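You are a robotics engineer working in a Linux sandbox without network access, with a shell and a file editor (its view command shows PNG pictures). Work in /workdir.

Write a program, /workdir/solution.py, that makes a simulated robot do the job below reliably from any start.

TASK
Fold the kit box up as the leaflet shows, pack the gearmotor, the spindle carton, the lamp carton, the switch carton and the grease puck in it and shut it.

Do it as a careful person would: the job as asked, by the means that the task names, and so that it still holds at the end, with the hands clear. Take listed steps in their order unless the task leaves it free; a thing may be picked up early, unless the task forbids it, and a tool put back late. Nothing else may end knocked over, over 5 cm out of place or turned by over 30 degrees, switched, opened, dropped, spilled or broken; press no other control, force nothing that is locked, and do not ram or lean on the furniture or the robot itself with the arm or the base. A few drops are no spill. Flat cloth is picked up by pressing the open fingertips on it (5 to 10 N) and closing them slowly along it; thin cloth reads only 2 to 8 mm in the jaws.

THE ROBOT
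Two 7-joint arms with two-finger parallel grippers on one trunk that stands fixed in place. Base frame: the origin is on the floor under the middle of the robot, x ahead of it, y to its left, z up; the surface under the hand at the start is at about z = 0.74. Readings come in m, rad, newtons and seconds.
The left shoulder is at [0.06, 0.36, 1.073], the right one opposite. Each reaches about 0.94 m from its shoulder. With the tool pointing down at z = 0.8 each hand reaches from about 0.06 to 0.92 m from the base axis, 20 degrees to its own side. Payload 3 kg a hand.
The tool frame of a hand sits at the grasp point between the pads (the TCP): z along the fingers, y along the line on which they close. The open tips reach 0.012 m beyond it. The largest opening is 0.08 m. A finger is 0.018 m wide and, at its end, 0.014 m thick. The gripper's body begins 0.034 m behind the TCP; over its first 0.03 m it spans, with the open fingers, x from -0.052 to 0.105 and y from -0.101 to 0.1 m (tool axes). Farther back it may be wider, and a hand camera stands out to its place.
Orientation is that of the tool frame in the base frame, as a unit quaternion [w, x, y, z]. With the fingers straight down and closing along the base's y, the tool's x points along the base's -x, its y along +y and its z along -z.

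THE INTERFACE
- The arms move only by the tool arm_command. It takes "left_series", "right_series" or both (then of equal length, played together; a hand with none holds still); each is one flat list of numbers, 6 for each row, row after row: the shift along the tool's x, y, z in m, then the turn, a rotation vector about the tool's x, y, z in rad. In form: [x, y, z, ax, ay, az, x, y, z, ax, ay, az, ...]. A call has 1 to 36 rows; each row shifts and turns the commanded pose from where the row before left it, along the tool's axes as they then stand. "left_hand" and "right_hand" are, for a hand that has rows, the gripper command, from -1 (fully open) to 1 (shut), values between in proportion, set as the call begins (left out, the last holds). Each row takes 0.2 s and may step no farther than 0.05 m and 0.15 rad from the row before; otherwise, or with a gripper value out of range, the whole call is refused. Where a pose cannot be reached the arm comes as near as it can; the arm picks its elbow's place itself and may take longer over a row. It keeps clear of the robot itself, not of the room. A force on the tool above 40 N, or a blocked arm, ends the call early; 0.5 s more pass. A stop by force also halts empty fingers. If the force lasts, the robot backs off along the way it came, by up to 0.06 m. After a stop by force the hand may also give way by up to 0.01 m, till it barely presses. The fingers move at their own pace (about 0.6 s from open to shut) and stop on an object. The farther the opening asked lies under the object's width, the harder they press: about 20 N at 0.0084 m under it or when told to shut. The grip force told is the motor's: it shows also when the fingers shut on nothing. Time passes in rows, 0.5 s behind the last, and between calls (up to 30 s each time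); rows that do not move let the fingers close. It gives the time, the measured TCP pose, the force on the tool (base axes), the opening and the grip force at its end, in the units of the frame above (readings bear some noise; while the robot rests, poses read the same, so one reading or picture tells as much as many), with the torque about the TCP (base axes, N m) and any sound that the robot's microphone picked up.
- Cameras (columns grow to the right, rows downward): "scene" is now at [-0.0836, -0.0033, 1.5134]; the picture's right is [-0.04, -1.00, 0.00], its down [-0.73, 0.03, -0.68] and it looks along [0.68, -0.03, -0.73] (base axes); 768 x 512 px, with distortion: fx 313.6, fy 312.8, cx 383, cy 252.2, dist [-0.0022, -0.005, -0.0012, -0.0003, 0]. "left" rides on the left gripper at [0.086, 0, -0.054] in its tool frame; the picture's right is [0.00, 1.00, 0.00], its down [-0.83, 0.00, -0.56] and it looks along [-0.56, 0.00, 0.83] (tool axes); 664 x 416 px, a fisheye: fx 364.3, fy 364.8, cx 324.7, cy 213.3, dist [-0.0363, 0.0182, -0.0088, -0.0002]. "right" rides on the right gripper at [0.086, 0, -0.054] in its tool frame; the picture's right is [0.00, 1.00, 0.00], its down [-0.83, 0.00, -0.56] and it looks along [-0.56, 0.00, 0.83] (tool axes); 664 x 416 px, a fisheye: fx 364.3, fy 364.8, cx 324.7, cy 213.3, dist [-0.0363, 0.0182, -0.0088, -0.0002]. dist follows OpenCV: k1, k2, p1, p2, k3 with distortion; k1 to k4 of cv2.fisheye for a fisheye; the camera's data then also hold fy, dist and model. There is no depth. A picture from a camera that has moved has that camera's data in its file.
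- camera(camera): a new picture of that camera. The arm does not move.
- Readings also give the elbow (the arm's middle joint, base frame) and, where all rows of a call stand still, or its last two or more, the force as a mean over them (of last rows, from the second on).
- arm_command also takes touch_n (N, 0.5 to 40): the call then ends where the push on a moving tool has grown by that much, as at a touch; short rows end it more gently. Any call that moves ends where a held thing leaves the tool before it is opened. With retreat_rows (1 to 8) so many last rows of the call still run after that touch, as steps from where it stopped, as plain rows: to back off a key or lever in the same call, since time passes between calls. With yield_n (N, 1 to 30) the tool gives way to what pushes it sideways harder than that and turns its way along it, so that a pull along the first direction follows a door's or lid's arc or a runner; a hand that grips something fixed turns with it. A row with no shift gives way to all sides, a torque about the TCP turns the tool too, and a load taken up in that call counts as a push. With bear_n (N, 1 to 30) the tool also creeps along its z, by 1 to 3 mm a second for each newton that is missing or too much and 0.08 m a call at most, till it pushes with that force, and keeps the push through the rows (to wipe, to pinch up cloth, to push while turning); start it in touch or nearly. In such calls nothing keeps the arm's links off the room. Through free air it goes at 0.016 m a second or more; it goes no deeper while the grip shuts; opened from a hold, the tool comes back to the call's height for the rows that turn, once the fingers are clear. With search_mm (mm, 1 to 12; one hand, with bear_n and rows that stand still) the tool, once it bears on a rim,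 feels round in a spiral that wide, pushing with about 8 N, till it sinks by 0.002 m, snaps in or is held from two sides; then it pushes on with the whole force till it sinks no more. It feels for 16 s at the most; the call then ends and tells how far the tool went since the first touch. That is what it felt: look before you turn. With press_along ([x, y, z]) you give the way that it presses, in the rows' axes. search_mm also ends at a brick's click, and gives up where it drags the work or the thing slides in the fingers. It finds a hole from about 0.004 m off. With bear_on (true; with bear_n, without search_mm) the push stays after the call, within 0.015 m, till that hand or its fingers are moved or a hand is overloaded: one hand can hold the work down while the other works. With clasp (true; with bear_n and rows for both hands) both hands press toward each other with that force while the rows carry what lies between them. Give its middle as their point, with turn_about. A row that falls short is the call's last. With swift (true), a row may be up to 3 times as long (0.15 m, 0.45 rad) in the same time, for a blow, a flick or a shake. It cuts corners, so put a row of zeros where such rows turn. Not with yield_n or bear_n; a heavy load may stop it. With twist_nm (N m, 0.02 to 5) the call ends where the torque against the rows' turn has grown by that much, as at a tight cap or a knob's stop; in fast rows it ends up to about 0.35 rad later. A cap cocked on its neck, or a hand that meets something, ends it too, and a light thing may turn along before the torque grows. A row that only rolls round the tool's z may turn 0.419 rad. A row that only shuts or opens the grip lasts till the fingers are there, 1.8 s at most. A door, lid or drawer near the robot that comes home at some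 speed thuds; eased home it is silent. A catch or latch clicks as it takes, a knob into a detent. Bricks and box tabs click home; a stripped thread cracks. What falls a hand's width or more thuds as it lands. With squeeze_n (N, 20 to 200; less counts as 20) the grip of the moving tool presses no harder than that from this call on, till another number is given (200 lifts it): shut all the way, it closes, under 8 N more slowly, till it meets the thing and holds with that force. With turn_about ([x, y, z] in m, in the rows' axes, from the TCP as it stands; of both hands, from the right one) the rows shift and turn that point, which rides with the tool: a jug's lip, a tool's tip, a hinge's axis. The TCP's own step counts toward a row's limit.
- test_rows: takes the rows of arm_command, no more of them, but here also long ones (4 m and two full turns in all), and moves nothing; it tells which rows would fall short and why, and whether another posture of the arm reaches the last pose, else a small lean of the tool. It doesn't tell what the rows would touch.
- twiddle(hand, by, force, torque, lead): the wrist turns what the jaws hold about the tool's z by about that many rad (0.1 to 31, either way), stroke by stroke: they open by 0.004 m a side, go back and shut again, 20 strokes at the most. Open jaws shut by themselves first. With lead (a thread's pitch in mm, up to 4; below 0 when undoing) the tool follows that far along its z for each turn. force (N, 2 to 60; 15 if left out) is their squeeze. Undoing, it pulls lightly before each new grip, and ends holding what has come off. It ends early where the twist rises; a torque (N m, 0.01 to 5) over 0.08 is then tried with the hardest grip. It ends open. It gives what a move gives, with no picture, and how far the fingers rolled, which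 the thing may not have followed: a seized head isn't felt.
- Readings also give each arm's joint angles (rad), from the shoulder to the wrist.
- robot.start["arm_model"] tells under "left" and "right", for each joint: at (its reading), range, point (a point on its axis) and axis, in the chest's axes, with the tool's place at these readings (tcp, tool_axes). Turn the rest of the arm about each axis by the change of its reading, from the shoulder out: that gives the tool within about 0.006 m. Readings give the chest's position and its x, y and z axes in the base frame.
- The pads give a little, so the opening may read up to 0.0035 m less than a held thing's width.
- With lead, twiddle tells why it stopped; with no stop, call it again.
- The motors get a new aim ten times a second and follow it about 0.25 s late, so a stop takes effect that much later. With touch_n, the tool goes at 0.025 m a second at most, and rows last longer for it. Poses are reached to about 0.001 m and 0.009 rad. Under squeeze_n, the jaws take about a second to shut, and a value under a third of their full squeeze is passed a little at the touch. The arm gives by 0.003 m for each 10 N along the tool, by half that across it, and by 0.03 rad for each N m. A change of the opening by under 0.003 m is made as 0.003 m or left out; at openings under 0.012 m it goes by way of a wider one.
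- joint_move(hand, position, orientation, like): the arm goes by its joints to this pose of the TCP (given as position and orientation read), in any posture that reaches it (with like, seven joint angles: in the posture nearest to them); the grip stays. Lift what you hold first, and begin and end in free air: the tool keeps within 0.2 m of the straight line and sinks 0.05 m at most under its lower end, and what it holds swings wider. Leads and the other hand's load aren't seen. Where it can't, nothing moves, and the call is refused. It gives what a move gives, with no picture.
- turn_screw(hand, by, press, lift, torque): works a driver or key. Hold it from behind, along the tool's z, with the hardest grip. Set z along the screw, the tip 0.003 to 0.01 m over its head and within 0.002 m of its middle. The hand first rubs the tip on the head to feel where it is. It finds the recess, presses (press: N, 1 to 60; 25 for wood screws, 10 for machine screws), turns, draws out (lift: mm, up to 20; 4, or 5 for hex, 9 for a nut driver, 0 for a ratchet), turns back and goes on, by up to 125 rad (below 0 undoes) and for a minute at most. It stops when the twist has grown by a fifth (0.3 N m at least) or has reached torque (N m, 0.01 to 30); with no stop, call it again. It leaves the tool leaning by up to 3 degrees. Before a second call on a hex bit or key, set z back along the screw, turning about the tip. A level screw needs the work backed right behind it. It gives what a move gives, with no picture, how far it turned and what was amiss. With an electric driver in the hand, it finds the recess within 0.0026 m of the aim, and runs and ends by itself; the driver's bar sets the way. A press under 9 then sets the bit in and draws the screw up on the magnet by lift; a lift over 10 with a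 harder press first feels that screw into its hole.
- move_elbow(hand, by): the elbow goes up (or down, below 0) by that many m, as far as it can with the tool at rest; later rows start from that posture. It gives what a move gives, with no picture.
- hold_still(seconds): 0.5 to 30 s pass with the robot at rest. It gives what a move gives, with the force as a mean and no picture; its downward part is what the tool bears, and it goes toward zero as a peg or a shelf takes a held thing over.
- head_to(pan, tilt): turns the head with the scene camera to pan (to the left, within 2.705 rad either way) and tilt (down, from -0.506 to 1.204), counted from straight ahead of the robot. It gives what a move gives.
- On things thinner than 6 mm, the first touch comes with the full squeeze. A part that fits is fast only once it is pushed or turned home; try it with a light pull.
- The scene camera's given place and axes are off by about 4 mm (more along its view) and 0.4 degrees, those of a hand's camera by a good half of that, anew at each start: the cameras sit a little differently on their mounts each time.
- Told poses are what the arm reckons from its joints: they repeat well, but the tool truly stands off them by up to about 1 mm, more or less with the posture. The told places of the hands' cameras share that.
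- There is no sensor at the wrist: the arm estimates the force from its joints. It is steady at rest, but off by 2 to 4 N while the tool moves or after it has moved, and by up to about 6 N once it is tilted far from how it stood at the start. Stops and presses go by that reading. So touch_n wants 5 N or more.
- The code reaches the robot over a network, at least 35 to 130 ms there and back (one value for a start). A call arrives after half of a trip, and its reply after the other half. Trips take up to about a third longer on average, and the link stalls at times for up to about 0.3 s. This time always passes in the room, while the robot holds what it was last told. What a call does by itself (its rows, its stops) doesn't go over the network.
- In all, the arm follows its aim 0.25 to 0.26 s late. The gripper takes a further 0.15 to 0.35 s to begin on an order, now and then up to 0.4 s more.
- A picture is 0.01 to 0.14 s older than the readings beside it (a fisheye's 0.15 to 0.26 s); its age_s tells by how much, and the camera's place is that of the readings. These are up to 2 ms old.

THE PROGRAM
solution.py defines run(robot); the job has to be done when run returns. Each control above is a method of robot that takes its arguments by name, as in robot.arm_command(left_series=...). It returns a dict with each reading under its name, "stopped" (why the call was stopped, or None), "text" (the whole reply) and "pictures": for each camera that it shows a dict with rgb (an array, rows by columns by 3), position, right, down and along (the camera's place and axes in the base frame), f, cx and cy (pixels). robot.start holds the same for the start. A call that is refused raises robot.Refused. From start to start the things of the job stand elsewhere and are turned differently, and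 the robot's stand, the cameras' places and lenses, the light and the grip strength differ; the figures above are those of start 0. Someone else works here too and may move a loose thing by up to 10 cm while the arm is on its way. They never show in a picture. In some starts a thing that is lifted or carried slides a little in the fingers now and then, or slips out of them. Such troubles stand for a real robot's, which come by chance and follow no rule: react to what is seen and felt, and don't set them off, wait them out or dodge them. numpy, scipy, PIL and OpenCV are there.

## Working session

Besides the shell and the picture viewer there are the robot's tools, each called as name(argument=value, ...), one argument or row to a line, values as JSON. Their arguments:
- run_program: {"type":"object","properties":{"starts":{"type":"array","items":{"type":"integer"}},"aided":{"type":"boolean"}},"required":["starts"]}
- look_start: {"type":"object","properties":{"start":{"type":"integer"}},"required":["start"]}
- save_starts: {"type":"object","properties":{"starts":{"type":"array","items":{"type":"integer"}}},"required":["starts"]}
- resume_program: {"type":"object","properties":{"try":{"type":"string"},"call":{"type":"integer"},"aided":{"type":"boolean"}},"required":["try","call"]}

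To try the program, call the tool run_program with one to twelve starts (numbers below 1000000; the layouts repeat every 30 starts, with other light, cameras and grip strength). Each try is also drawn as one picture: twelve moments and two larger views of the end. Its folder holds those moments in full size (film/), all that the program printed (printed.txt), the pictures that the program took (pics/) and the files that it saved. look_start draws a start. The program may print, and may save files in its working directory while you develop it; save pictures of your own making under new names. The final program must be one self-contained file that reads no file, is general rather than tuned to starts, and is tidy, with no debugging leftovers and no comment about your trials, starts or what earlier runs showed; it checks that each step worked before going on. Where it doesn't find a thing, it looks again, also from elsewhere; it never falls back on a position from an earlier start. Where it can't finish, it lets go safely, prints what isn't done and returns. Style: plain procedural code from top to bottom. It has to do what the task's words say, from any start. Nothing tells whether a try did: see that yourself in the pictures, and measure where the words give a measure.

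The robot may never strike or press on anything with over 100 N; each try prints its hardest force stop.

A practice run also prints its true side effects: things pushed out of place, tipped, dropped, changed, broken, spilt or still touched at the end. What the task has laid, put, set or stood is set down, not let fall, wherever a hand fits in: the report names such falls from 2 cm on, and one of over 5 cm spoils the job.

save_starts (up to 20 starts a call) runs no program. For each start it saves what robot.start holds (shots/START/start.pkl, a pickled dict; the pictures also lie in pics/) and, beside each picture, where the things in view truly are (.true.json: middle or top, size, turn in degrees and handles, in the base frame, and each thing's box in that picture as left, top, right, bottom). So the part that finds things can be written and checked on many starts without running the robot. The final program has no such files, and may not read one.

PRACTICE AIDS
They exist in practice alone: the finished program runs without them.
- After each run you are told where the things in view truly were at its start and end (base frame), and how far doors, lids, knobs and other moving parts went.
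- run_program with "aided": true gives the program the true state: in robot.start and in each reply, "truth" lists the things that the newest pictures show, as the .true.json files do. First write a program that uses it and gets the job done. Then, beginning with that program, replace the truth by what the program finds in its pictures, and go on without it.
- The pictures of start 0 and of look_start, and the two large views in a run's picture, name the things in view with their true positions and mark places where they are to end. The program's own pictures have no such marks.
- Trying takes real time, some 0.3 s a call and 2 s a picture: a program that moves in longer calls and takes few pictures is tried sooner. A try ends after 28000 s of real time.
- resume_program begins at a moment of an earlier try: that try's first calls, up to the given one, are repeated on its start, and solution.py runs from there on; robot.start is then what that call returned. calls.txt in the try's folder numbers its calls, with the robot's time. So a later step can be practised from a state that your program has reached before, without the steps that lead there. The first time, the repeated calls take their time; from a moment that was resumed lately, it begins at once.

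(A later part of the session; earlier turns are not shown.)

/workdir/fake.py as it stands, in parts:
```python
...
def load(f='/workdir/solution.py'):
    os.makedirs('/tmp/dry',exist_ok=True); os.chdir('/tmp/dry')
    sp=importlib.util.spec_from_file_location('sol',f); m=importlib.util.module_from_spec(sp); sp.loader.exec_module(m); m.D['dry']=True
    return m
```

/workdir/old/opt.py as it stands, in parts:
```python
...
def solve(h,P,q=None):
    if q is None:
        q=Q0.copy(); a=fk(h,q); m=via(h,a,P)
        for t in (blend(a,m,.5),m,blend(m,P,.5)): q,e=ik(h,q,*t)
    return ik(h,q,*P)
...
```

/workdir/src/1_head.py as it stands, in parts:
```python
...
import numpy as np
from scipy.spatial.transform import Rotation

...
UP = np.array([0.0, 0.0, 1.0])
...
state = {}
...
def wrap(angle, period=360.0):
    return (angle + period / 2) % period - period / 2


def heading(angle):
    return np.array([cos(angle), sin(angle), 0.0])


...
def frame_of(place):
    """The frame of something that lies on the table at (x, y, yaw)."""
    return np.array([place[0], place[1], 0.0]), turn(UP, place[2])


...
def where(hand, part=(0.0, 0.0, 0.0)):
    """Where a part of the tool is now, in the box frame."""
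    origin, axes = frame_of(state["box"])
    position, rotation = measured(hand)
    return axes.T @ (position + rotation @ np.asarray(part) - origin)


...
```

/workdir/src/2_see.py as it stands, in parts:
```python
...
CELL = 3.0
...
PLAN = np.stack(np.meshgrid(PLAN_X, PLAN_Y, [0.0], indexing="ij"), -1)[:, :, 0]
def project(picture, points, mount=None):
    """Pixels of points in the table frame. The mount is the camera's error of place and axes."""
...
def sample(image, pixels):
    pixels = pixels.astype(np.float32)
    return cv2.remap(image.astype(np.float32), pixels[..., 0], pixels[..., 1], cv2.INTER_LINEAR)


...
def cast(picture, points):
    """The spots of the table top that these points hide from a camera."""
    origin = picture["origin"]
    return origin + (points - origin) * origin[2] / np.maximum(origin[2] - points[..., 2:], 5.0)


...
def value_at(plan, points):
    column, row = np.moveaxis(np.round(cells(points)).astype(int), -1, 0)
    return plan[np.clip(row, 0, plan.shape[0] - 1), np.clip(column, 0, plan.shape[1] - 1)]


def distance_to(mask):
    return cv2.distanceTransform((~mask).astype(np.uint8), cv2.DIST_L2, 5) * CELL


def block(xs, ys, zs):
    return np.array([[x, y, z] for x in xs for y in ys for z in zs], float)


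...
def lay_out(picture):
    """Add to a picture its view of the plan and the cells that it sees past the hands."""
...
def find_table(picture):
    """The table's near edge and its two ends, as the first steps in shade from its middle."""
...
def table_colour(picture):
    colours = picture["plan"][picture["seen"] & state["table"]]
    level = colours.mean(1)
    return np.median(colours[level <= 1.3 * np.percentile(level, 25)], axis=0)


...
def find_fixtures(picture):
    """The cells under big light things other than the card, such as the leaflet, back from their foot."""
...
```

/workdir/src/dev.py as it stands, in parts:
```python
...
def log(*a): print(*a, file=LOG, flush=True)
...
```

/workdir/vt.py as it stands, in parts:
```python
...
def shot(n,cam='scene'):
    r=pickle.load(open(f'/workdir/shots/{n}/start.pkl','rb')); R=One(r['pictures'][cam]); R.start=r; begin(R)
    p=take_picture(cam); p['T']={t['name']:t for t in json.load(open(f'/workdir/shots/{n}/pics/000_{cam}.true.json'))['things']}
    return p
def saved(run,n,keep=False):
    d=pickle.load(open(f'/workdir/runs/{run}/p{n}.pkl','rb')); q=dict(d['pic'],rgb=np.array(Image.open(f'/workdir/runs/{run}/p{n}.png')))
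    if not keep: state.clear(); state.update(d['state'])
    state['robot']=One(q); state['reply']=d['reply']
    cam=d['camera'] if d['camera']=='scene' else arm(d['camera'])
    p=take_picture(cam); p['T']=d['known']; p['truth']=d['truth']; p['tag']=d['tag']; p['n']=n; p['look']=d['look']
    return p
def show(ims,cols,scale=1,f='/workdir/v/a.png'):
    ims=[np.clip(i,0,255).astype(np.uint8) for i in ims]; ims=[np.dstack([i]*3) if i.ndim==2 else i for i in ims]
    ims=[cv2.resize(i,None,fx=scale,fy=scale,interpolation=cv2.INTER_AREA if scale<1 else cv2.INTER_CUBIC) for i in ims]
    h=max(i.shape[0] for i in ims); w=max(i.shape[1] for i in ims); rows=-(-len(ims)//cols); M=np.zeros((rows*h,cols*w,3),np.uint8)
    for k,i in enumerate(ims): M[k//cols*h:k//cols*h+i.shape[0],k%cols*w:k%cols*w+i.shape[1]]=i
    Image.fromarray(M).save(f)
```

View /workdir/v/a.png

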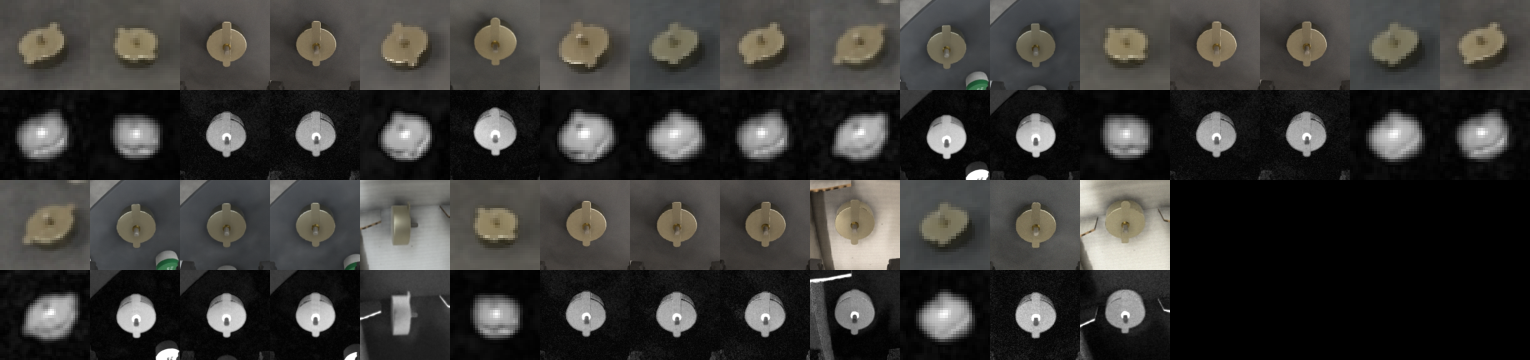

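```bash
cd /workdir && cat > p1.py <<'E'
from vt import *
import random
L=pickle.load(open('/tmp/L.pkl','rb')); print(len(L),L[:3])
from collections import Counter
print(Counter((l[2].split(':')[0],l[3]=='scene') for l in L))
random.seed(1); ims=[]
S=[l for l in L if l[3]!='scene']; random.shuffle(S)
for l in S[:12]:
    p=saved(l[0],l[1]); im=p['rgb'].copy(); cv2.putText(im,f"{l[0]} {l[1]} {l[2]}",(5,20),0,0.7,(255,0,0),2); ims.append(im)
show(ims,4,0.58)
E
python3 p1.py
```

```text
244 [('055_start1', 9, 'survey_parts:671', 'scene'), ('055_start1', 11, 'pick_up:687', 'right'), ('055_start1', 14, 'pick_up:696', 'right')]
Counter({('pick_up', False): 119, ('set_down', False): 112, ('survey_parts', True): 13})
```

View /workdir/v/a.png

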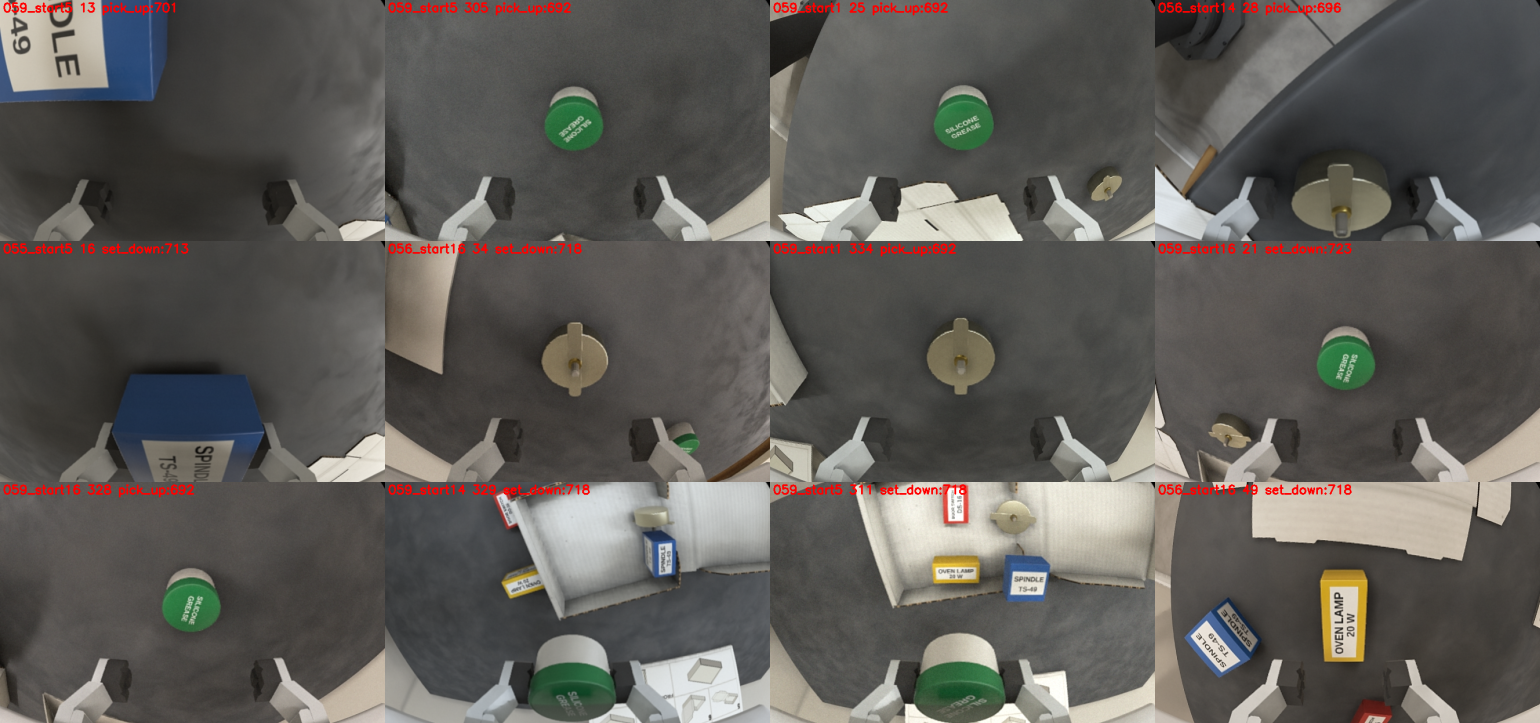

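```bash
cd /workdir && cat > src/3_parts.py <<'E'
# ---------------------------------------------------------------- the parts: where they are

# name: length, width and height; hue; height of the grip; place in the box (x, y, yaw)
PARTS = {
    "gearmotor": ((66, 50, 33), 73, 17, (-37, 46, 90)),
    "spindle carton": ((54, 54, 34), -120, 24, (39, 53, 90)),
    "lamp carton": ((68, 32, 32), 79, 22, (49, -42, 90)),
    "switch carton": ((54, 34, 22), 32, 19, (-51, -40, 0)),
    "grease puck": ((42, 42, 30), 172, 20, (4, -36, 0)),
}
COMPASS = np.array([heading(angle) for angle in range(0, 360, 12)])


def solid(name, place, size, bottom=0.0):
    """Points whose hull is the part, from some height up."""
    length, width, height = size
    ring = COMPASS * width / 2
    if name == "gearmotor":
        points = np.r_[ring + bottom * UP, ring + 20 * UP, block((-32, 32), (-4, 4), [21]), [height * UP]]
    elif name == "grease puck":
        points = np.r_[ring + bottom * UP, ring + height * UP]
    else:
        points = block((-length / 2, length / 2), (-width / 2, width / 2), (0, height))
    origin, axes = frame_of(place)
    return points @ axes.T + origin


def brush(picture, width):
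    """A disc of pixels that is about so many mm wide on the table."""
    size = int(width * 0.4 * picture["f"] / picture["origin"][2]) * 2 + 1
    return cv2.getStructuringElement(cv2.MORPH_ELLIPSE, (size, size))


def colour_mask(name, picture):
    """The pixels of the part's colour, with the table as the measure of grey."""
    shade = np.log((cv2.GaussianBlur(picture["rgb"].astype(np.float32), (0, 0), 0.7) + 6) / (table_colour(picture) + 6))
    red, green, blue = np.moveaxis(shade, -1, 0)
    tint = (red - green) + 1j * ((red + green) / 2 - blue)
    in_hue = abs(wrap(np.degrees(np.angle(tint)) - PARTS[name][1])) < (22 if 0 < PARTS[name][1] < 90 else 40)
    if name == "gearmotor":
        vivid = cv2.morphologyEx((abs(tint) > 0.62).astype(np.uint8), cv2.MORPH_OPEN, brush(picture, 4))
        mask = in_hue & (abs(tint) > 0.13) & (cv2.dilate(vivid, brush(picture, 1)) == 0)
    else:
        mask = in_hue & (abs(tint) > (0.55 if name == "lamp carton" else 0.3))
    return cv2.morphologyEx(mask.astype(np.uint8), cv2.MORPH_OPEN, brush(picture, 6 if name == "gearmotor" else 2))


def patches(picture, mask):
    """The largest patches of a mask, each as the spots of the table that it hides."""
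    plan = (sample(mask, project(picture, PLAN)) > 0.5) & picture["seen"]
    _, labels = cv2.connectedComponents(cv2.dilate(plan.astype(np.uint8), np.ones((4, 4))))
    counts = np.bincount(labels[plan & (distance_to(state["table"]) < 50) & ~state["fixtures"]], minlength=1)
    for label in np.argsort(-counts)[:3]:
        if counts[label] > 15:
            coarse = PLAN[plan & (labels == label)]
            fine = np.stack(np.meshgrid(*[np.arange(low - 4, high + 4) for low, high in
                                          zip(coarse.min(0)[:2], coarse.max(0)[:2])], [0.0]), -1)[:, :, 0]
            yield fine[(sample(mask, project(picture, fine)) > 0.5) & (value_at(labels * picture["seen"], fine) == label)]


def fit_part(name, picture, spots):
    """Fit the part to a patch by how far both reach in all directions. Gives (miss, place, size).

    Where the patch ends at something that hides it, the part may reach farther.
    """
    extremes = spots[(spots @ COMPASS.T).argmax(0)]
    reach = (extremes * COMPASS).sum(1)
    whole = value_at(distance_to(~picture["seen"]), extremes) > 2 * CELL
    usual, origin = PARTS[name][0], picture["origin"]
    middle = origin + (extremes.mean(0) - origin) * (1 - 0.6 * usual[2] / origin[2])
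    scale = max(1.0, origin[2] / 400) * origin[2] / (origin[2] - 0.6 * usual[2])

    def misses(place, size):
        top, full = [(cast(picture, solid(name, place, size, bottom)) @ COMPASS.T).max(0) for bottom in (20, 0)]
        return (np.maximum(reach - full, 0) + np.minimum(reach - top, 0) * np.where(whole, 1, 0.02)) / scale

    sizes = {usual}
    if "carton" in name:
        sizes |= {(usual[0], usual[2], usual[1]), (usual[1], usual[2], usual[0])}
    fits = []
    for size in sizes:
        for yaw in [0] if name == "grease puck" else (0, 45, 90, 135):
            fit = least_squares(misses, [*middle[:2], yaw], args=(size,), loss="soft_l1", f_scale=1.5, max_nfev=15)
            fits.append((np.sqrt(2 * fit.cost / max(whole.sum(), 1)) + 0.7 * (size != usual), fit.x, size))
    return min(fits, key=lambda fit: fit[0]) if whole.sum() >= 10 else (np.inf, None, None)


def find_part(name, picture):
    """Note where a picture shows the part. False if nothing in it fits."""
    fits = [fit_part(name, picture, spots) for spots in patches(picture, colour_mask(name, picture)) if len(spots)]
    miss, place, size = min(fits, key=lambda fit: fit[0], default=(np.inf, None, None))
    state["miss"] = miss
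    if miss < 3:
        state["items"][name] = place, size
    return miss < 3
E
sed -i 's/^from scipy.spatial.transform import Rotation/from scipy.optimize import least_squares\nfrom scipy.spatial.transform import Rotation/' src/1_head.py
cat > p2.py <<'E'
"""part finder on saved run pictures: p2.py [verbose]"""
import sys,time; from vt import *
L=pickle.load(open('/tmp/L.pkl','rb')); R=[]
def titem(t):
    m=state['mirror'][1]; return np.array([t['centre'][0]*1e3,t['centre'][1]*1e3*m,t['yaw']*m])
def err(name,t):
    pl,size=state['items'][name]; d=pl-titem(t); d[2]=0 if 'puck' in name else wrap(d[2],90 if 'spindle' in name else 180); return d,size==PARTS[name][0]
if __name__=='__main__':
  for l in L[int(sys.argv[1])::int(sys.argv[2])]:
    p=lay_out(saved(l[0],l[1])); T={t['name']:t for t in p['truth']}
    if p['camera']=='scene': names=list(PARTS); kind='scene'
    else:
        tcp=p['hands'][p['camera']][0]; names=[n for n in PARTS if n in T and np.linalg.norm(titem(T[n])[:2]-tcp[:2])<45]
        if p['hands'][p['camera']][2]<70 and names and abs(T[names[0]]['centre'][2]*1e3-740-tcp[2])<20 and tcp[2]>34: continue
        kind='low' if tcp[2]<45 else 'box' if 'box' in state and names and np.linalg.norm(tcp[:2]-state['box'][:2])<100 and state['angles'].get('front wall',0)>60 else 'high'
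    for n in names:
        if n not in T: continue
        t=time.time(); ok=find_part(n,p); t=time.time()-t
        d,up=err(n,T[n]) if ok else (np.full(3,np.nan),0)
        R.append((n,kind,l[0],l[1],ok,state['miss'],d,up,t))
  pickle.dump(R,open(f'/tmp/R{sys.argv[1]}.pkl','wb'))
E
cat > p3.py <<'E'
import pickle,numpy as np,sys
np.set_printoptions(precision=1,suppress=True)
R=sum([pickle.load(open(f'/tmp/R{i}.pkl','rb')) for i in (0,1)],[])
for k in sorted({(r[1],r[0]) for r in R}):
    S=[r for r in R if (r[1],r[0])==k]; G=[r for r in S if r[4]]; d=np.array([r[6] for r in G]).reshape(-1,3); m=np.array([r[5] for r in G])
    print(k,len(G),'/',len(S),*(['miss med %.1f max %.1f'%(np.median(m),m.max()),'xy med %.1f max %.1f'%(np.median(np.hypot(*d[:,:2].T)),np.hypot(*d[:,:2].T).max()),'yaw med %.1f max %.1f'%(np.median(abs(d[:,2])),abs(d[:,2]).max()),'t%.1f'%np.mean([r[8] for r in S])] if G else []))
n=0
for r in R:
    if not r[4] or np.hypot(*r[6][:2])>float(sys.argv[1]) or not r[7] or abs(r[6][2])>(40 if r[0]=='gearmotor' else 8):
        n+=1
        if n<25: print(r[:4],'%.1f'%r[5],r[6],r[7])
E
(python3 p2.py 0 2 & python3 p2.py 1 2; wait); python3 p3.py 5
```

```text
('box', 'gearmotor') 4 / 4 miss med 0.6 max 2.4 xy med 2.3 max 155.2 yaw med 1.0 max 11.6 t0.1
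('box', 'grease puck') 4 / 6 miss med 0.7 max 0.8 xy med 2.6 max 3.5 yaw med 0.0 max 0.0 t0.0
('box', 'lamp carton') 6 / 7 miss med 0.9 max 1.1 xy med 2.9 max 4.3 yaw med 0.4 max 2.7 t0.1
('box', 'spindle carton') 2 / 4 miss med 0.8 max 0.8 xy med 2.0 max 3.1 yaw med 0.1 max 0.2 t0.1
('box', 'switch carton') 4 / 4 miss med 1.0 max 1.6 xy med 3.0 max 3.9 yaw med 0.7 max 1.1 t0.1
('high', 'gearmotor') 23 / 23 miss med 0.7 max 1.2 xy med 1.9 max 5.1 yaw med 0.6 max 2.7 t0.1
('high', 'grease puck') 24 / 24 miss med 0.7 max 1.2 xy med 2.5 max 4.1 yaw med 0.0 max 0.0 t0.0
('high', 'lamp carton') 18 / 18 miss med 0.9 max 2.4 xy med 1.9 max 4.0 yaw med 0.2 max 1.2 t0.1
('high', 'spindle carton') 18 / 18 miss med 0.6 max 1.5 xy med 1.7 max 3.2 yaw med 0.3 max 0.8 t0.1
('high', 'switch carton') 12 / 12 miss med 0.5 max 0.8 xy med 1.7 max 2.6 yaw med 0.1 max 0.6 t0.1
('low', 'gearmotor') 20 / 20 miss med 1.7 max 2.9 xy med 10.6 max 18.0 yaw med 5.4 max 38.0 t0.1
('low', 'grease puck') 0 / 18
('low', 'lamp carton') 3 / 11 miss med 0.5 max 0.5 xy med 1.5 max 2.2 yaw med 0.5 max 1.0 t0.1
('low', 'spindle carton') 6 / 10 miss med 0.9 max 0.9 xy med 2.3 max 3.3 yaw med 0.5 max 0.9 t0.1
('low', 'switch carton') 8 / 11 miss med 1.3 max 2.7 xy med 3.0 max 30.2 yaw med 1.5 max 42.8 t0.1
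('scene', 'gearmotor') 2 / 13 miss med 0.5 max 0.5 xy med 6.3 max 6.4 yaw med 3.8 max 4.4 t0.2
('scene', 'grease puck') 13 / 13 miss med 0.3 max 0.4 xy med 3.4 max 4.5 yaw med 0.0 max 0.0 t0.0
('scene', 'lamp carton') 5 / 13 miss med 1.8 max 2.0 xy med 2.1 max 2.3 yaw med 7.4 max 8.2 t0.2
('scene', 'spindle carton') 13 / 13 miss med 0.7 max 0.8 xy med 1.8 max 3.7 yaw med 1.1 max 3.8 t0.1
('scene', 'switch carton') 13 / 13 miss med 1.0 max 1.3 xy med 2.0 max 4.4 yaw med 1.7 max 3.3 t0.1
('gearmotor', 'scene', '055_start1', 9) 4.4 [nan nan nan] 0
('lamp carton', 'scene', '055_start1', 9) 3.4 [nan nan nan] 0
('grease puck', 'low', '055_start1', 28) 3.9 [nan nan nan] 0
('gearmotor', 'low', '055_start1', 41) 1.5 [-10.   -6.3   1. ] True
('grease puck', 'low', '055_start16', 16) inf [nan nan nan] 0
('gearmotor', 'scene', '055_start4', 9) 4.2 [nan nan nan] 0
('lamp carton', 'scene', '055_start4', 9) 3.2 [nan nan nan] 0
('grease puck', 'low', '055_start4', 14) 4.0 [nan nan nan] 0
('lamp carton', 'low', '055_start4', 28) 3.5 [nan nan nan] 0
('gearmotor', 'low', '055_start4', 55) 0.6 [-5.6 -3.5  3.2] True
('gearmotor', 'scene', '055_start5', 8) 7.3 [nan nan nan] 0
('lamp carton', 'scene', '055_start5', 8) 2.0 [-2.1  0.1  8.2] True
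('switch carton', 'low', '056_start1', 17) 3.2 [nan nan nan] 0
('gearmotor', 'low', '056_start1', 44) 2.9 [ 15.    4.3 -37.5] True
('gearmotor', 'low', '056_start1', 254) 2.9 [ 14.3   3.1 -15.7] True
('gearmotor', 'scene', '056_start14', 9) 0.4 [-0.3 -6.4  3.2] True
('spindle carton', 'low', '056_start14', 14) 4.3 [nan nan nan] 0
('gearmotor', 'low', '056_start14', 28) 1.7 [-5.5  7.1 -3. ] True
('gearmotor', 'scene', '056_start16', 8) 7.0 [nan nan nan] 0
('lamp carton', 'scene', '056_start16', 8) 3.2 [nan nan nan] 0
('grease puck', 'low', '056_start16', 13) 3.9 [nan nan nan] 0
('gearmotor', 'low', '056_start16', 26) 1.9 [-8.1 -5.5  6. ] True
('gearmotor', 'scene', '059_start1', 9) 4.5 [nan nan nan] 0
('lamp carton', 'scene', '059_start1', 9) 3.0 [nan nan nan] 0
```

```bash
cd /workdir && cat > p4.py <<'E'
import sys; from p2 import *
def view(p,name,t=None,zoom=None):
    m=colour_mask(name,p); im=p['rgb'].copy()
    if t is not None:
        pts=project(p,solid(name,titem(t),PARTS[name][0])); lo=pts.min(0); hi=pts.max(0); c=(lo+hi)/2; r=int(max(hi-lo)*0.8+8)
    s=240/(2*r); M=np.array([[s,0,120-s*c[0]-.5+s/2],[0,s,120-s*c[1]-.5+s/2]])
    a=cv2.warpAffine(im,M,(240,240),flags=cv2.INTER_CUBIC); b=cv2.warpAffine(m*255,M,(240,240),flags=cv2.INTER_NEAREST); b=np.dstack([b]*3)//2
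    seen=project(p,PLAN[~p['seen']&(np.linalg.norm(PLAN[...,:2]-titem(t)[:2],axis=-1)<200)])
    for q in seen@M[:,:2].T+M[:,2]:
        if 0<=q[0]<240 and 0<=q[1]<240: b[int(q[1]),int(q[0])]=(0,150,255)
    for q in pts@M[:,:2].T+M[:,2]: cv2.circle(b,(int(q[0]),int(q[1])),2,(255,0,0),-1)
    return np.vstack([a,b])
if __name__=='__main__':
  ims=[]
  for name,run,n in eval(sys.argv[1]):
    p=lay_out(saved(run,n)); ims.append(view(p,name,p['T'][name]))
  show(ims,6)
E
python3 p4.py "[('gearmotor','055_start1',9),('lamp carton','055_start1',9),('gearmotor','055_start5',8),('gearmotor','056_start14',9),('lamp carton','055_start5',8),('grease puck','055_start1',28),('gearmotor','055_start1',41),('grease puck','055_start16',16),('lamp carton','055_start4',28),('switch carton','056_start1',17),('gearmotor','056_start1',44),('spindle carton','056_start14',14)]"
```

```text
(no output)
```

View /workdir/v/a.png

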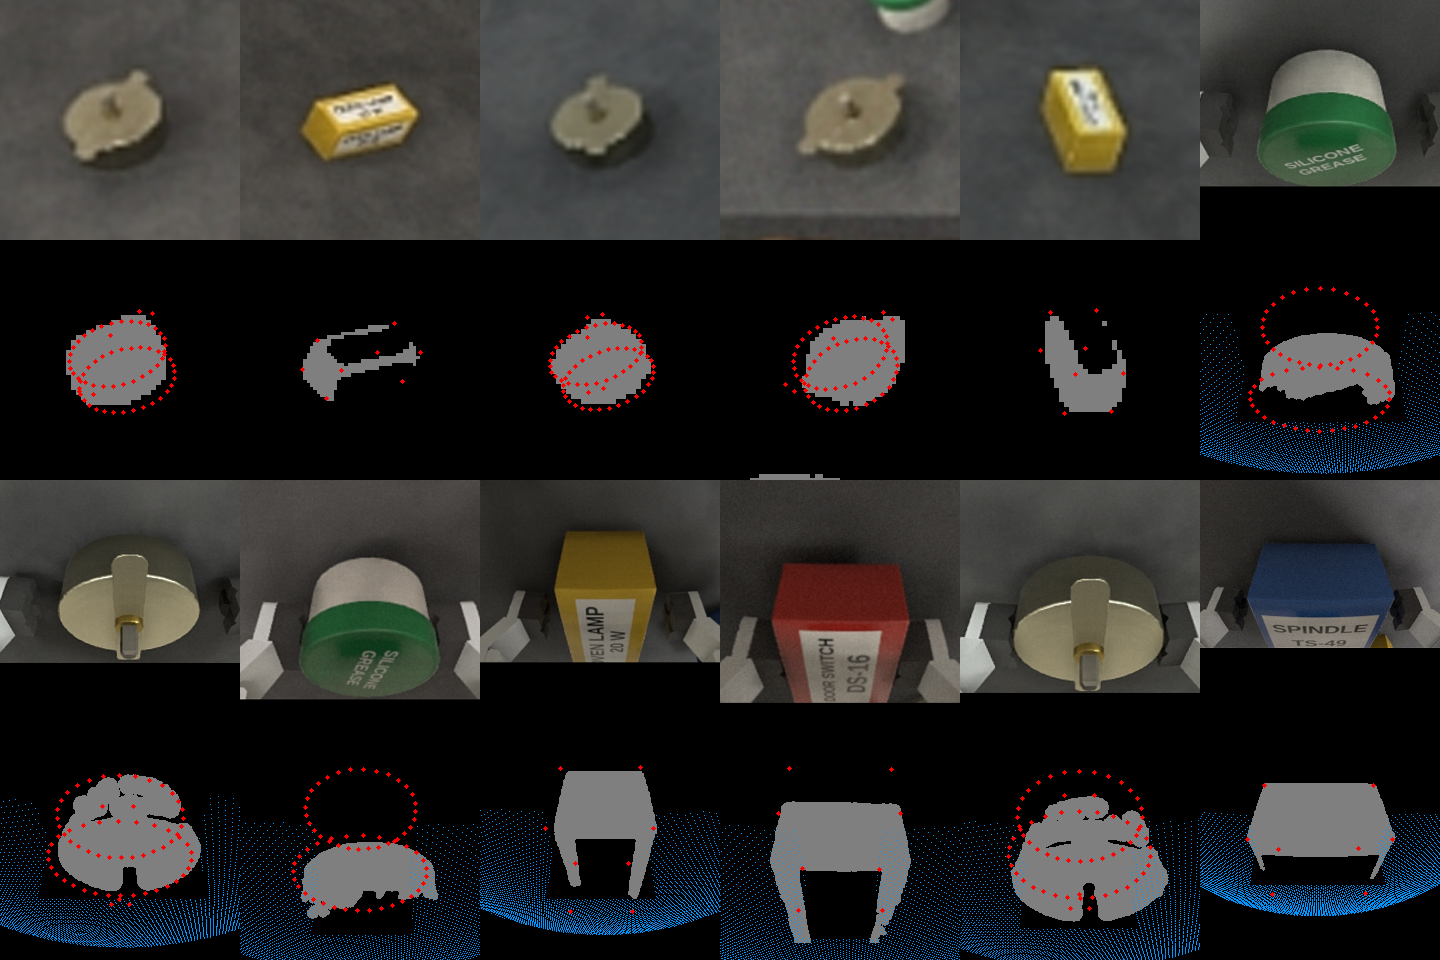

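```bash
cd /workdir && python3 - <<'E'
s=open('src/3_parts.py').read()
i=s.index('def colour_mask')
s=s[:i]+'''def patches(name, picture):
    """The patches of the part's colour, with the table as the measure of grey and the labels filled in.

    Gives, for each, how far it reaches round the compass on the table top and whether it ends
    there by itself. The brass of the gearmotor has the hue of the lamp carton, but is duller.
    """
    shade = np.log((cv2.GaussianBlur(picture["rgb"].astype(np.float32), (0, 0), 0.7) + 6) / (table_colour(picture) + 6))
    red, green, blue = np.moveaxis(shade, -1, 0)
    tint, hue = (red - green) + 1j * ((red + green) / 2 - blue), PARTS[name][1]
    mask = (abs(wrap(np.degrees(np.angle(tint)) - hue)) < (24 if 0 < hue < 90 else 40)) \\
        & (abs(tint) > (0.13 if name == "gearmotor" else 0.28))
    mask = mask.astype(np.uint8)
    scale = picture["f"] / picture["origin"][2]
    for contour in cv2.findContours(mask, cv2.RETR_LIST, cv2.CHAIN_APPROX_SIMPLE)[0]:
        if cv2.contourArea(contour) < (110 * scale) ** 2:
            cv2.fillPoly(mask, [contour], 1)
    mask = cv2.morphologyEx(mask, cv2.MORPH_OPEN, cv2.getStructuringElement(cv2.MORPH_ELLIPSE, (int(3 * scale) * 2 + 1,) * 2))
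    pixels = project(picture, PLAN)
    plan = (sample(mask, pixels) > 0.5) & picture["seen"] & (distance_to(state["table"]) < 50)
    vivid, hidden = sample(abs(tint), pixels) > 0.62, distance_to(~picture["seen"])
    _, labels = cv2.connectedComponents(cv2.dilate(plan.astype(np.uint8), np.ones((2, 2))))
    counts = np.bincount(labels[plan], minlength=1)
    for label in np.argsort(-counts)[:8]:
        patch = plan & (labels == label)
        if counts[label] < 60 or 60 < hue < 90 and (vivid[patch].mean() > 0.2) == (name == "gearmotor"):
            continue
        low, high = PLAN[patch].min(0) - 4, PLAN[patch].max(0) + 4
        spots = np.stack(np.meshgrid(np.arange(low[0], high[0]), np.arange(low[1], high[1]), [0.0]), -1)[:, :, 0]
        spots = spots[(sample(mask, project(picture, spots)) > 0.5) & value_at(distance_to(patch) < 5, spots)]
        extremes = spots[(spots @ COMPASS.T).argmax(0)]
        yield (extremes * COMPASS).sum(1), value_at(hidden, extremes) > 2 * CELL


def outline_misses(place, size, name, picture, reach, whole):
    """How far a patch reaches past the part or falls short of it, in mm at the part.

    Only the puck's lid is coloured, and the gearmotor's side may be too dark to show.
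    """
    least, most = [(cast(picture, solid(name, place, size, bottom)) @ COMPASS.T).max(0)
                   for bottom in (20, 20 if name == "grease puck" else 0)]
    misses = np.maximum(reach - most, 0) + np.minimum(reach - least, 0) * np.where(whole, 1, 0.02)
    return misses * (1 - 0.6 * size[2] / picture["origin"][2])


def find_part(name, picture):
    """Fit the part, a carton also on its side or end, to a patch. False if nothing in the picture fits."""
    usual, origin = PARTS[name][0], picture["origin"]
    sizes = {usual, (usual[0], usual[2], usual[1]), (usual[1], usual[2], usual[0])} if "carton" in name else {usual}
    best = (4.0, None)
    for reach, whole in patches(name, picture):
        middle = origin + (2 * reach @ COMPASS / len(COMPASS) - origin) * (1 - 0.6 * usual[2] / origin[2])
        for size in sizes if whole.sum() > 12 else []:
            for yaw in [0] if name == "grease puck" else (0, 45, 90, 135):
                fit = least_squares(outline_misses, [*middle[:2], yaw], args=(size, name, picture, reach, whole),
                                    loss="soft_l1", f_scale=2.0, max_nfev=15)
                miss = np.sqrt(2 * fit.cost / whole.sum()) + 1.0 * (size != usual)
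                if miss < best[0]:
                    best = miss, (fit.x, size)
    state["miss"] = best[0]
    if best[1]:
        state["items"][name] = best[1]
    return bool(best[1])


def is_in_place(name, picture):
    """Seen from close by, only the near end of a part shows well: is that where it was found?"""
    place, size = state["items"][name]
    near = COMPASS[:, :2] @ (picture["origin"][:2] - place[:2]) > 0
    return any(abs(outline_misses(place, size, name, picture, *patch))[near].mean() < 5 for patch in patches(name, picture))
'''
a=s.index('def brush'); b=s.index('def patches')
s=s[:a]+s[b:]
open('src/3_parts.py','w').write(s)
s=open('p2.py').read()
s=s.replace("and abs(T[names[0]]['centre'][2]*1e3-740-tcp[2])<20 and tcp[2]>34: continue","and p['tag'].startswith('set_down') and abs(T[names[0]]['centre'][2]*1e3-740-tcp[2])<20: continue")
s=s.replace("        t=time.time(); ok=find_part","""        if kind=='low':
            state['items'][n]=titem(T[n]),PARTS[n][0]; pl=titem(T[n]); near=COMPASS[:,:2]@(p['origin'][:2]-pl[:2])>0; u=(p['origin'][:2]-pl[:2]); u/=np.linalg.norm(u); P=list(patches(n,p))
            print(n,l[:2],[round(min([abs(outline_misses(pl+np.r_[u*k,0],PARTS[n][0],n,p,*q))[near].mean() for q in P],default=99),1) for k in (0,-15,15)]); continue
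        t=time.time(); ok=find_part""")
open('p2.py','w').write(s)
E
(python3 p2.py 0 2 >/tmp/o0 & python3 p2.py 1 2 >/tmp/o1; wait); cat /tmp/o0 /tmp/o1 | sed 's/np.float64//g' | awk '{k=$1; sub(/.*\[/,""); gsub(/[\]\(\),]/,""); a[k]=a[k]" | "$0} END{for(k in a) print k,a[k]}'; python3 p3.py 5
```

```text
spindle  | 1.2 5.8 7.8 | 1.2 6.2 7.3 | 0.3 7.7 6.4 | 1.3 5.8 7.9 | 1.1 6.0 7.8 | 0.8 6.5 7.5 | 0.3 7.7 6.4 | 0.6 6.7 7.2 | 1.3 5.9 8.0 | 1.2 6.0 7.9
gearmotor  | 0.8 7.0 2.7 | 0.9 7.9 1.6 | 0.4 5.0 5.1 | 0.2 6.0 3.6 | 1.1 7.5 2.3 | 0.1 6.7 2.5 | 0.2 5.9 4.0 | 0.1 6.1 3.0 | 0.2 6.0 3.8 | 1.2 7.3 2.7 | 0.3 6.6 2.8 | 0.4 4.9 5.3 | 0.0 5.6 3.9 | 0.1 5.7 4.0
switch  | 1.9 6.2 9.3 | 1.7 6.4 9.5 | 1.8 6.2 9.2 | 1.4 6.4 9.2 | 2.1 6.0 9.1 | 0.9 7.3 8.3 | 1.9 4.0 7.7 | 1.7 6.2 9.5
lamp  | 1.3 6.0 8.0 | 1.1 8.5 7.2 | 1.8 5.9 8.5 | 1.2 8.4 7.5 | 1.0 6.3 7.8 | 1.1 8.4 7.5 | 0.6 7.3 7.1 | 0.5 7.5 6.7 | 0.9 6.5 7.8 | 1.4 3.9 6.7 | 1.3 6.2 8.2
grease  | 2.2 11.5 8.7 | 0.7 10.5 9.0 | 2.6 11.5 8.8 | 2.5 11.8 7.6 | 1.5 11.1 8.7 | 2.6 11.7 8.5 | 1.5 10.7 8.3 | 2.4 11.5 8.7 | 2.3 11.8 8.4 | 2.2 11.8 9.7 | 1.3 9.7 10.5 | 1.6 9.3 11.2 | 1.1 9.4 10.5 | 1.2 10.6 9.4
('box', 'gearmotor') 4 / 4 miss med 0.7 max 2.7 xy med 2.4 max 144.7 yaw med 1.1 max 33.9 t0.1
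('box', 'grease puck') 4 / 6 miss med 0.7 max 0.8 xy med 2.7 max 3.5 yaw med 0.0 max 0.0 t0.0
('box', 'lamp carton') 6 / 7 miss med 0.6 max 3.4 xy med 2.9 max 14.8 yaw med 0.5 max 9.0 t0.0
('box', 'spindle carton') 3 / 4 miss med 1.2 max 3.9 xy med 1.3 max 2.8 yaw med 0.3 max 1.0 t0.1
('box', 'switch carton') 4 / 4 miss med 1.5 max 1.9 xy med 2.8 max 4.0 yaw med 0.5 max 1.4 t0.1
('high', 'gearmotor') 23 / 23 miss med 0.7 max 1.3 xy med 1.9 max 5.1 yaw med 0.6 max 1.9 t0.1
('high', 'grease puck') 24 / 24 miss med 0.6 max 1.2 xy med 2.5 max 4.1 yaw med 0.0 max 0.0 t0.0
('high', 'lamp carton') 18 / 18 miss med 0.7 max 1.3 xy med 1.9 max 4.0 yaw med 0.2 max 0.5 t0.1
('high', 'spindle carton') 18 / 18 miss med 0.9 max 1.8 xy med 1.4 max 3.1 yaw med 0.3 max 0.8 t0.1
('high', 'switch carton') 12 / 12 miss med 0.6 max 1.1 xy med 1.5 max 2.3 yaw med 0.3 max 1.1 t0.1
('scene', 'gearmotor') 13 / 13 miss med 0.7 max 1.0 xy med 3.5 max 6.4 yaw med 2.8 max 5.9 t0.2
('scene', 'grease puck') 13 / 13 miss med 0.8 max 1.3 xy med 2.5 max 4.3 yaw med 0.0 max 0.0 t0.0
('scene', 'lamp carton') 11 / 13 miss med 2.6 max 3.4 xy med 1.6 max 3.4 yaw med 0.4 max 1.1 t0.2
('scene', 'spindle carton') 13 / 13 miss med 1.2 max 1.9 xy med 1.7 max 3.7 yaw med 1.2 max 5.1 t0.1
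('scene', 'switch carton') 13 / 13 miss med 2.0 max 2.6 xy med 1.7 max 5.2 yaw med 1.5 max 4.0 t0.1
('lamp carton', 'scene', '055_start4', 9) 4.0 [nan nan nan] 0
('switch carton', 'scene', '055_start4', 9) 1.8 [-3.9  3.5 -2.2] True
('gearmotor', 'scene', '056_start14', 9) 0.8 [-0.2 -6.4  3.4] True
('gearmotor', 'scene', '056_start16', 8) 0.8 [-3.7 -3.5  2.7] True
('gearmotor', 'high', '059_start1', 49) 0.8 [-3.8 -3.5 -1.4] True
('lamp carton', 'box', '059_start1', 400) 3.4 [13.5 -6.   9. ] True
('gearmotor', 'scene', '059_start16', 8) 0.8 [-3.7 -3.5  2.8] True
('grease puck', 'box', '059_start5', 311) 4.0 [nan nan nan] 0
('gearmotor', 'high', '055_start1', 38) 0.7 [-2.9 -4.1 -0.9] True
('gearmotor', 'scene', '055_start16', 8) 0.7 [-3.6 -3.6  2.9] True
('lamp carton', 'scene', '055_start4', 61) 4.0 [nan nan nan] 0
('switch carton', 'scene', '055_start4', 61) 1.8 [-4.   3.4 -1.9] True
('gearmotor', 'high', '059_start1', 38) 0.7 [-3.  -4.1 -1.3] True
('lamp carton', 'box', '059_start1', 395) 4.0 [nan nan nan] 0
('grease puck', 'box', '059_start1', 395) 4.0 [nan nan nan] 0
('gearmotor', 'scene', '059_start14', 9) 1.0 [-0.6 -6.2  4.7] True
('gearmotor', 'box', '059_start14', 278) 2.7 [-106.    98.4   33.9] True
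('spindle carton', 'box', '059_start14', 292) 3.9 [ 1.1 -0.6  1. ] False
('switch carton', 'box', '059_start14', 319) 1.9 [-0.1 -0.9 -0.6] False
('spindle carton', 'box', '059_start5', 249) 4.0 [nan nan nan] 0
```

save_starts(
  starts=[30,31,32,33,34,35,36,37,38,39,40,41,42,43,44,45,46,47,48,49],
)

```text
shots/30: start.pkl, pics/000_scene.true.json, pics/000_right.true.json, pics/000_left.true.json
shots/31: start.pkl, pics/000_scene.true.json, pics/000_right.true.json, pics/000_left.true.json
shots/32: start.pkl, pics/000_scene.true.json, pics/000_right.true.json, pics/000_left.true.json
shots/33: start.pkl, pics/000_scene.true.json, pics/000_right.true.json, pics/000_left.true.json
shots/34: start.pkl, pics/000_scene.true.json, pics/000_right.true.json, pics/000_left.true.json
shots/35: start.pkl, pics/000_scene.true.json, pics/000_right.true.json, pics/000_left.true.json
shots/36: start.pkl, pics/000_scene.true.json, pics/000_right.true.json, pics/000_left.true.json
shots/37: start.pkl, pics/000_scene.true.json, pics/000_right.true.json, pics/000_left.true.json
shots/38: start.pkl, pics/000_scene.true.json, pics/000_right.true.json, pics/000_left.true.json
shots/39: start.pkl, pics/000_scene.true.json, pics/000_right.true.json, pics/000_left.true.json
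shots/40: start.pkl, pics/000_scene.true.json, pics/000_right.true.json, pics/000_left.true.json
shots/41: start.pkl, pics/000_scene.true.json, pics/000_right.true.json, pics/000_left.true.json
shots/42: start.pkl, pics/000_scene.true.json, pics/000_right.true.json, pics/000_left.true.json
shots/43: start.pkl, pics/000_scene.true.json, pics/000_right.true.json, pics/000_left.true.json
shots/44: start.pkl, pics/000_scene.true.json, pics/000_right.true.json, pics/000_left.true.json
shots/45: start.pkl, pics/000_scene.true.json, pics/000_right.true.json, pics/000_left.true.json
shots/46: start.pkl, pics/000_scene.true.json, pics/000_right.true.json, pics/000_left.true.json
shots/47: start.pkl, pics/000_scene.true.json, pics/000_right.true.json, pics/000_left.true.json
shots/48: start.pkl, pics/000_scene.true.json, pics/000_right.true.json, pics/000_left.true.json
shots/49: start.pkl, pics/000_scene.true.json, pics/000_right.true.json, pics/000_left.true.json
```

```bash
cd /workdir && cat > p5.py <<'E'
import sys; from p4 import *
R=[]
for s in range(int(sys.argv[1]),50,2):
    p=lay_out(shot(s)); find_table(p); b=p['T']['kit box']; state['box']=np.array([b['centre'][0]*1e3,b['centre'][1]*1e3,b['yaw']]); find_fixtures(p)
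    for n in PARTS:
        if n not in p['T']: continue
        t=p['T'][n]
        if value_at(distance_to(~p['seen']),cast(p,solid(n,titem(t),PARTS[n][0]))).min()<25: continue
        t0=time.time(); ok=find_part(n,p); t0=time.time()-t0; d,up=err(n,t) if ok else (np.full(3,np.nan),0)
        R.append((n,'scene',s,0,ok,state['miss'],d,up,t0))
pickle.dump(R,open(f'/tmp/R{sys.argv[1]}.pkl','wb'))
E
(python3 p5.py 0 & python3 p5.py 1; wait); python3 p3.py 13
```

```text
('scene', 'gearmotor') 48 / 48 miss med 0.7 max 1.5 xy med 7.6 max 16.3 yaw med 4.2 max 12.6 t0.2
('scene', 'grease puck') 43 / 43 miss med 0.9 max 1.4 xy med 10.6 max 19.9 yaw med 0.0 max 0.0 t0.0
('scene', 'lamp carton') 33 / 42 miss med 2.7 max 3.8 xy med 9.2 max 18.8 yaw med 1.1 max 5.6 t0.3
('scene', 'spindle carton') 41 / 43 miss med 1.2 max 3.5 xy med 7.1 max 18.4 yaw med 1.3 max 8.9 t0.1
('scene', 'switch carton') 38 / 38 miss med 2.0 max 3.1 xy med 7.6 max 19.1 yaw med 1.6 max 9.3 t0.1
('spindle carton', 'scene', 0, 0) 4.0 [nan nan nan] 0
('lamp carton', 'scene', 0, 0) 4.0 [nan nan nan] 0
('lamp carton', 'scene', 2, 0) 3.2 [14.1 -6.2 -5.6] True
('grease puck', 'scene', 2, 0) 1.0 [12.9 -6.1  0. ] True
('lamp carton', 'scene', 4, 0) 4.0 [nan nan nan] 0
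('gearmotor', 'scene', 10, 0) 0.5 [13.6 -6.5  4.3] True
('spindle carton', 'scene', 10, 0) 1.6 [ 13.2 -12.   -5. ] True
('grease puck', 'scene', 10, 0) 0.9 [16. -6.  0.] True
('spindle carton', 'scene', 12, 0) 2.1 [11.9 14.  -4.2] True
('lamp carton', 'scene', 12, 0) 2.7 [14.1  9.4 -0.6] True
('switch carton', 'scene', 12, 0) 1.8 [11.4  9.8 -1.2] True
('gearmotor', 'scene', 16, 0) 1.0 [-12.5  -8.2  10.3] True
('grease puck', 'scene', 16, 0) 0.5 [-11.5  -7.5   0. ] True
('lamp carton', 'scene', 18, 0) 4.0 [nan nan nan] 0
('lamp carton', 'scene', 22, 0) 3.7 [10.7 -9.6 -1.1] True
('gearmotor', 'scene', 26, 0) 0.7 [-10.9  -9.6  -2.9] True
('lamp carton', 'scene', 26, 0) 4.0 [nan nan nan] 0
('gearmotor', 'scene', 28, 0) 0.7 [11.1  9.1 11.4] True
('spindle carton', 'scene', 28, 0) 4.0 [nan nan nan] 0
('grease puck', 'scene', 28, 0) 0.9 [17.8  8.9  0. ] True
('lamp carton', 'scene', 30, 0) 4.0 [nan nan nan] 0
('gearmotor', 'scene', 32, 0) 0.9 [10.3 11.9  2.6] True
('spindle carton', 'scene', 32, 0) 1.2 [13.3  3.6 -0.7] True
('lamp carton', 'scene', 32, 0) 3.4 [15.6  5.4 -2.6] True
```

```bash
cd /workdir && sed -i 's/(int(3 \* scale) \* 2 + 1,) \* 2/(int(3 * scale - 0.5) * 2 + 1,) * 2/; s/np.ones((2, 2))))/np.ones((3, 3))))/' src/3_parts.py && (python3 p5.py 0 & python3 p5.py 1; wait); python3 p3.py 25;  (python3 p2.py 0 2 >/tmp/o0 & python3 p2.py 1 2 >/tmp/o1; wait); python3 p3.py 7
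```

```text
('scene', 'gearmotor') 48 / 48 miss med 0.7 max 1.4 xy med 7.6 max 16.3 yaw med 4.0 max 10.3 t0.2
('scene', 'grease puck') 43 / 43 miss med 0.9 max 1.4 xy med 10.6 max 19.9 yaw med 0.0 max 0.0 t0.0
('scene', 'lamp carton') 33 / 42 miss med 2.7 max 3.8 xy med 9.3 max 18.8 yaw med 1.0 max 5.6 t0.3
('scene', 'spindle carton') 43 / 43 miss med 1.2 max 3.7 xy med 7.0 max 18.4 yaw med 1.2 max 14.0 t0.1
('scene', 'switch carton') 38 / 38 miss med 2.0 max 3.3 xy med 7.5 max 17.8 yaw med 2.0 max 9.3 t0.1
('spindle carton', 'scene', 0, 0) 3.7 [ 4.8 -3.5  8.9] True
('lamp carton', 'scene', 0, 0) 4.0 [nan nan nan] 0
('lamp carton', 'scene', 4, 0) 4.0 [nan nan nan] 0
('lamp carton', 'scene', 18, 0) 4.0 [nan nan nan] 0
('lamp carton', 'scene', 26, 0) 4.0 [nan nan nan] 0
('spindle carton', 'scene', 28, 0) 3.6 [14.7 -0.9 14. ] True
('lamp carton', 'scene', 30, 0) 4.0 [nan nan nan] 0
('lamp carton', 'scene', 34, 0) 4.0 [nan nan nan] 0
('lamp carton', 'scene', 48, 0) 4.0 [nan nan nan] 0
('switch carton', 'scene', 1, 0) 1.9 [ 2.2  3.1 -9.3] True
('spindle carton', 'scene', 15, 0) 2.5 [ 8.4 15.7  9.1] True
('lamp carton', 'scene', 21, 0) 4.0 [nan nan nan] 0
('lamp carton', 'scene', 39, 0) 4.0 [nan nan nan] 0
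('box', 'gearmotor') 4 / 4 miss med 0.7 max 2.7 xy med 2.3 max 144.7 yaw med 1.2 max 33.9 t0.1
('box', 'grease puck') 4 / 6 miss med 0.7 max 0.8 xy med 2.6 max 3.5 yaw med 0.0 max 0.0 t0.0
('box', 'lamp carton') 6 / 7 miss med 0.6 max 3.3 xy med 2.8 max 14.3 yaw med 0.5 max 9.1 t0.1
('box', 'spindle carton') 3 / 4 miss med 1.2 max 3.8 xy med 1.2 max 2.9 yaw med 0.3 max 1.1 t0.1
('box', 'switch carton') 4 / 4 miss med 1.5 max 2.0 xy med 2.8 max 3.8 yaw med 0.5 max 1.5 t0.1
('high', 'gearmotor') 23 / 23 miss med 0.8 max 1.3 xy med 1.9 max 5.1 yaw med 0.4 max 1.8 t0.1
('high', 'grease puck') 24 / 24 miss med 0.6 max 1.2 xy med 2.4 max 4.1 yaw med 0.0 max 0.0 t0.0
('high', 'lamp carton') 18 / 18 miss med 0.6 max 1.4 xy med 1.9 max 4.0 yaw med 0.2 max 0.6 t0.1
('high', 'spindle carton') 18 / 18 miss med 0.9 max 1.8 xy med 1.5 max 3.1 yaw med 0.3 max 0.6 t0.1
('high', 'switch carton') 12 / 12 miss med 0.7 max 1.1 xy med 1.6 max 2.4 yaw med 0.2 max 0.7 t0.1
('scene', 'gearmotor') 13 / 13 miss med 0.7 max 1.0 xy med 3.5 max 6.4 yaw med 2.8 max 5.9 t0.2
('scene', 'grease puck') 13 / 13 miss med 0.9 max 1.3 xy med 2.5 max 4.3 yaw med 0.0 max 0.0 t0.0
('scene', 'lamp carton') 11 / 13 miss med 2.6 max 3.4 xy med 1.6 max 3.4 yaw med 0.3 max 1.1 t0.2
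('scene', 'spindle carton') 13 / 13 miss med 1.0 max 1.3 xy med 1.7 max 4.1 yaw med 1.3 max 3.8 t0.1
('scene', 'switch carton') 13 / 13 miss med 2.0 max 2.7 xy med 2.0 max 4.1 yaw med 1.5 max 4.0 t0.1
('lamp carton', 'scene', '055_start4', 9) 4.0 [nan nan nan] 0
('lamp carton', 'box', '059_start1', 400) 3.3 [13.1 -5.8  9.1] True
('grease puck', 'box', '059_start5', 311) 4.0 [nan nan nan] 0
('lamp carton', 'scene', '055_start4', 61) 4.0 [nan nan nan] 0
('lamp carton', 'box', '059_start1', 395) 4.0 [nan nan nan] 0
('grease puck', 'box', '059_start1', 395) 4.0 [nan nan nan] 0
('gearmotor', 'box', '059_start14', 278) 2.7 [-106.    98.4   33.9] True
('spindle carton', 'box', '059_start14', 292) 3.8 [ 1.1 -0.6  1.1] False
('switch carton', 'box', '059_start14', 319) 1.9 [-0.1 -0.9 -0.6] False
('spindle carton', 'box', '059_start5', 249) 4.0 [nan nan nan] 0
```

```bash
cd /workdir && cat > p6.py <<'E'
import sys; from p2 import *
def view(p,name,size=250):
    t=p['T'][name]; im=p['rgb'].copy(); pts=project(p,solid(name,titem(t),PARTS[name][0])); lo=pts.min(0); hi=pts.max(0); c=(lo+hi)/2; r=int(max(hi-lo)*1.1+8)
    s=size/(2*r); M=np.array([[s,0,size/2-s*c[0]-.5+s/2],[0,s,size/2-s*c[1]-.5+s/2]]); a=cv2.warpAffine(im,M,(size,size),flags=cv2.INTER_CUBIC)
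    for reach,whole in patches(name,p):
        for k in range(30):
            A=COMPASS[[k,k-1],:2]; q=np.linalg.solve(A,reach[[k,k-1]]); q=project(p,np.r_[q,0])@M[:,:2].T+M[:,2]
            cv2.circle(a,(int(q[0]),int(q[1])),2,(0,255,0) if whole[k] else (0,200,255),-1)
    for q in pts@M[:,:2].T+M[:,2]: cv2.circle(a,(int(q[0]),int(q[1])),1,(255,0,0),-1)
    return a
ims=[]
for name,run,n in eval(sys.argv[1]):
    name=[k for k in PARTS if k.startswith(name)][0]
    if isinstance(run,int): p=lay_out(shot(run)); find_table(p)
    else: p=lay_out(saved(run,n))
    ims.append(view(p,name))
show(ims,6)
E
python3 p6.py "[('la',0,0),('la',4,0),('la',18,0),('la',21,0),('sp',28,0),('sw',1,0),('la','059_start1',400),('la','059_start1',395),('gr','059_start1',395),('gr','059_start5',311),('sp','059_start5',249),('sp','059_start14',292)]"
```

```text
(no output)
```

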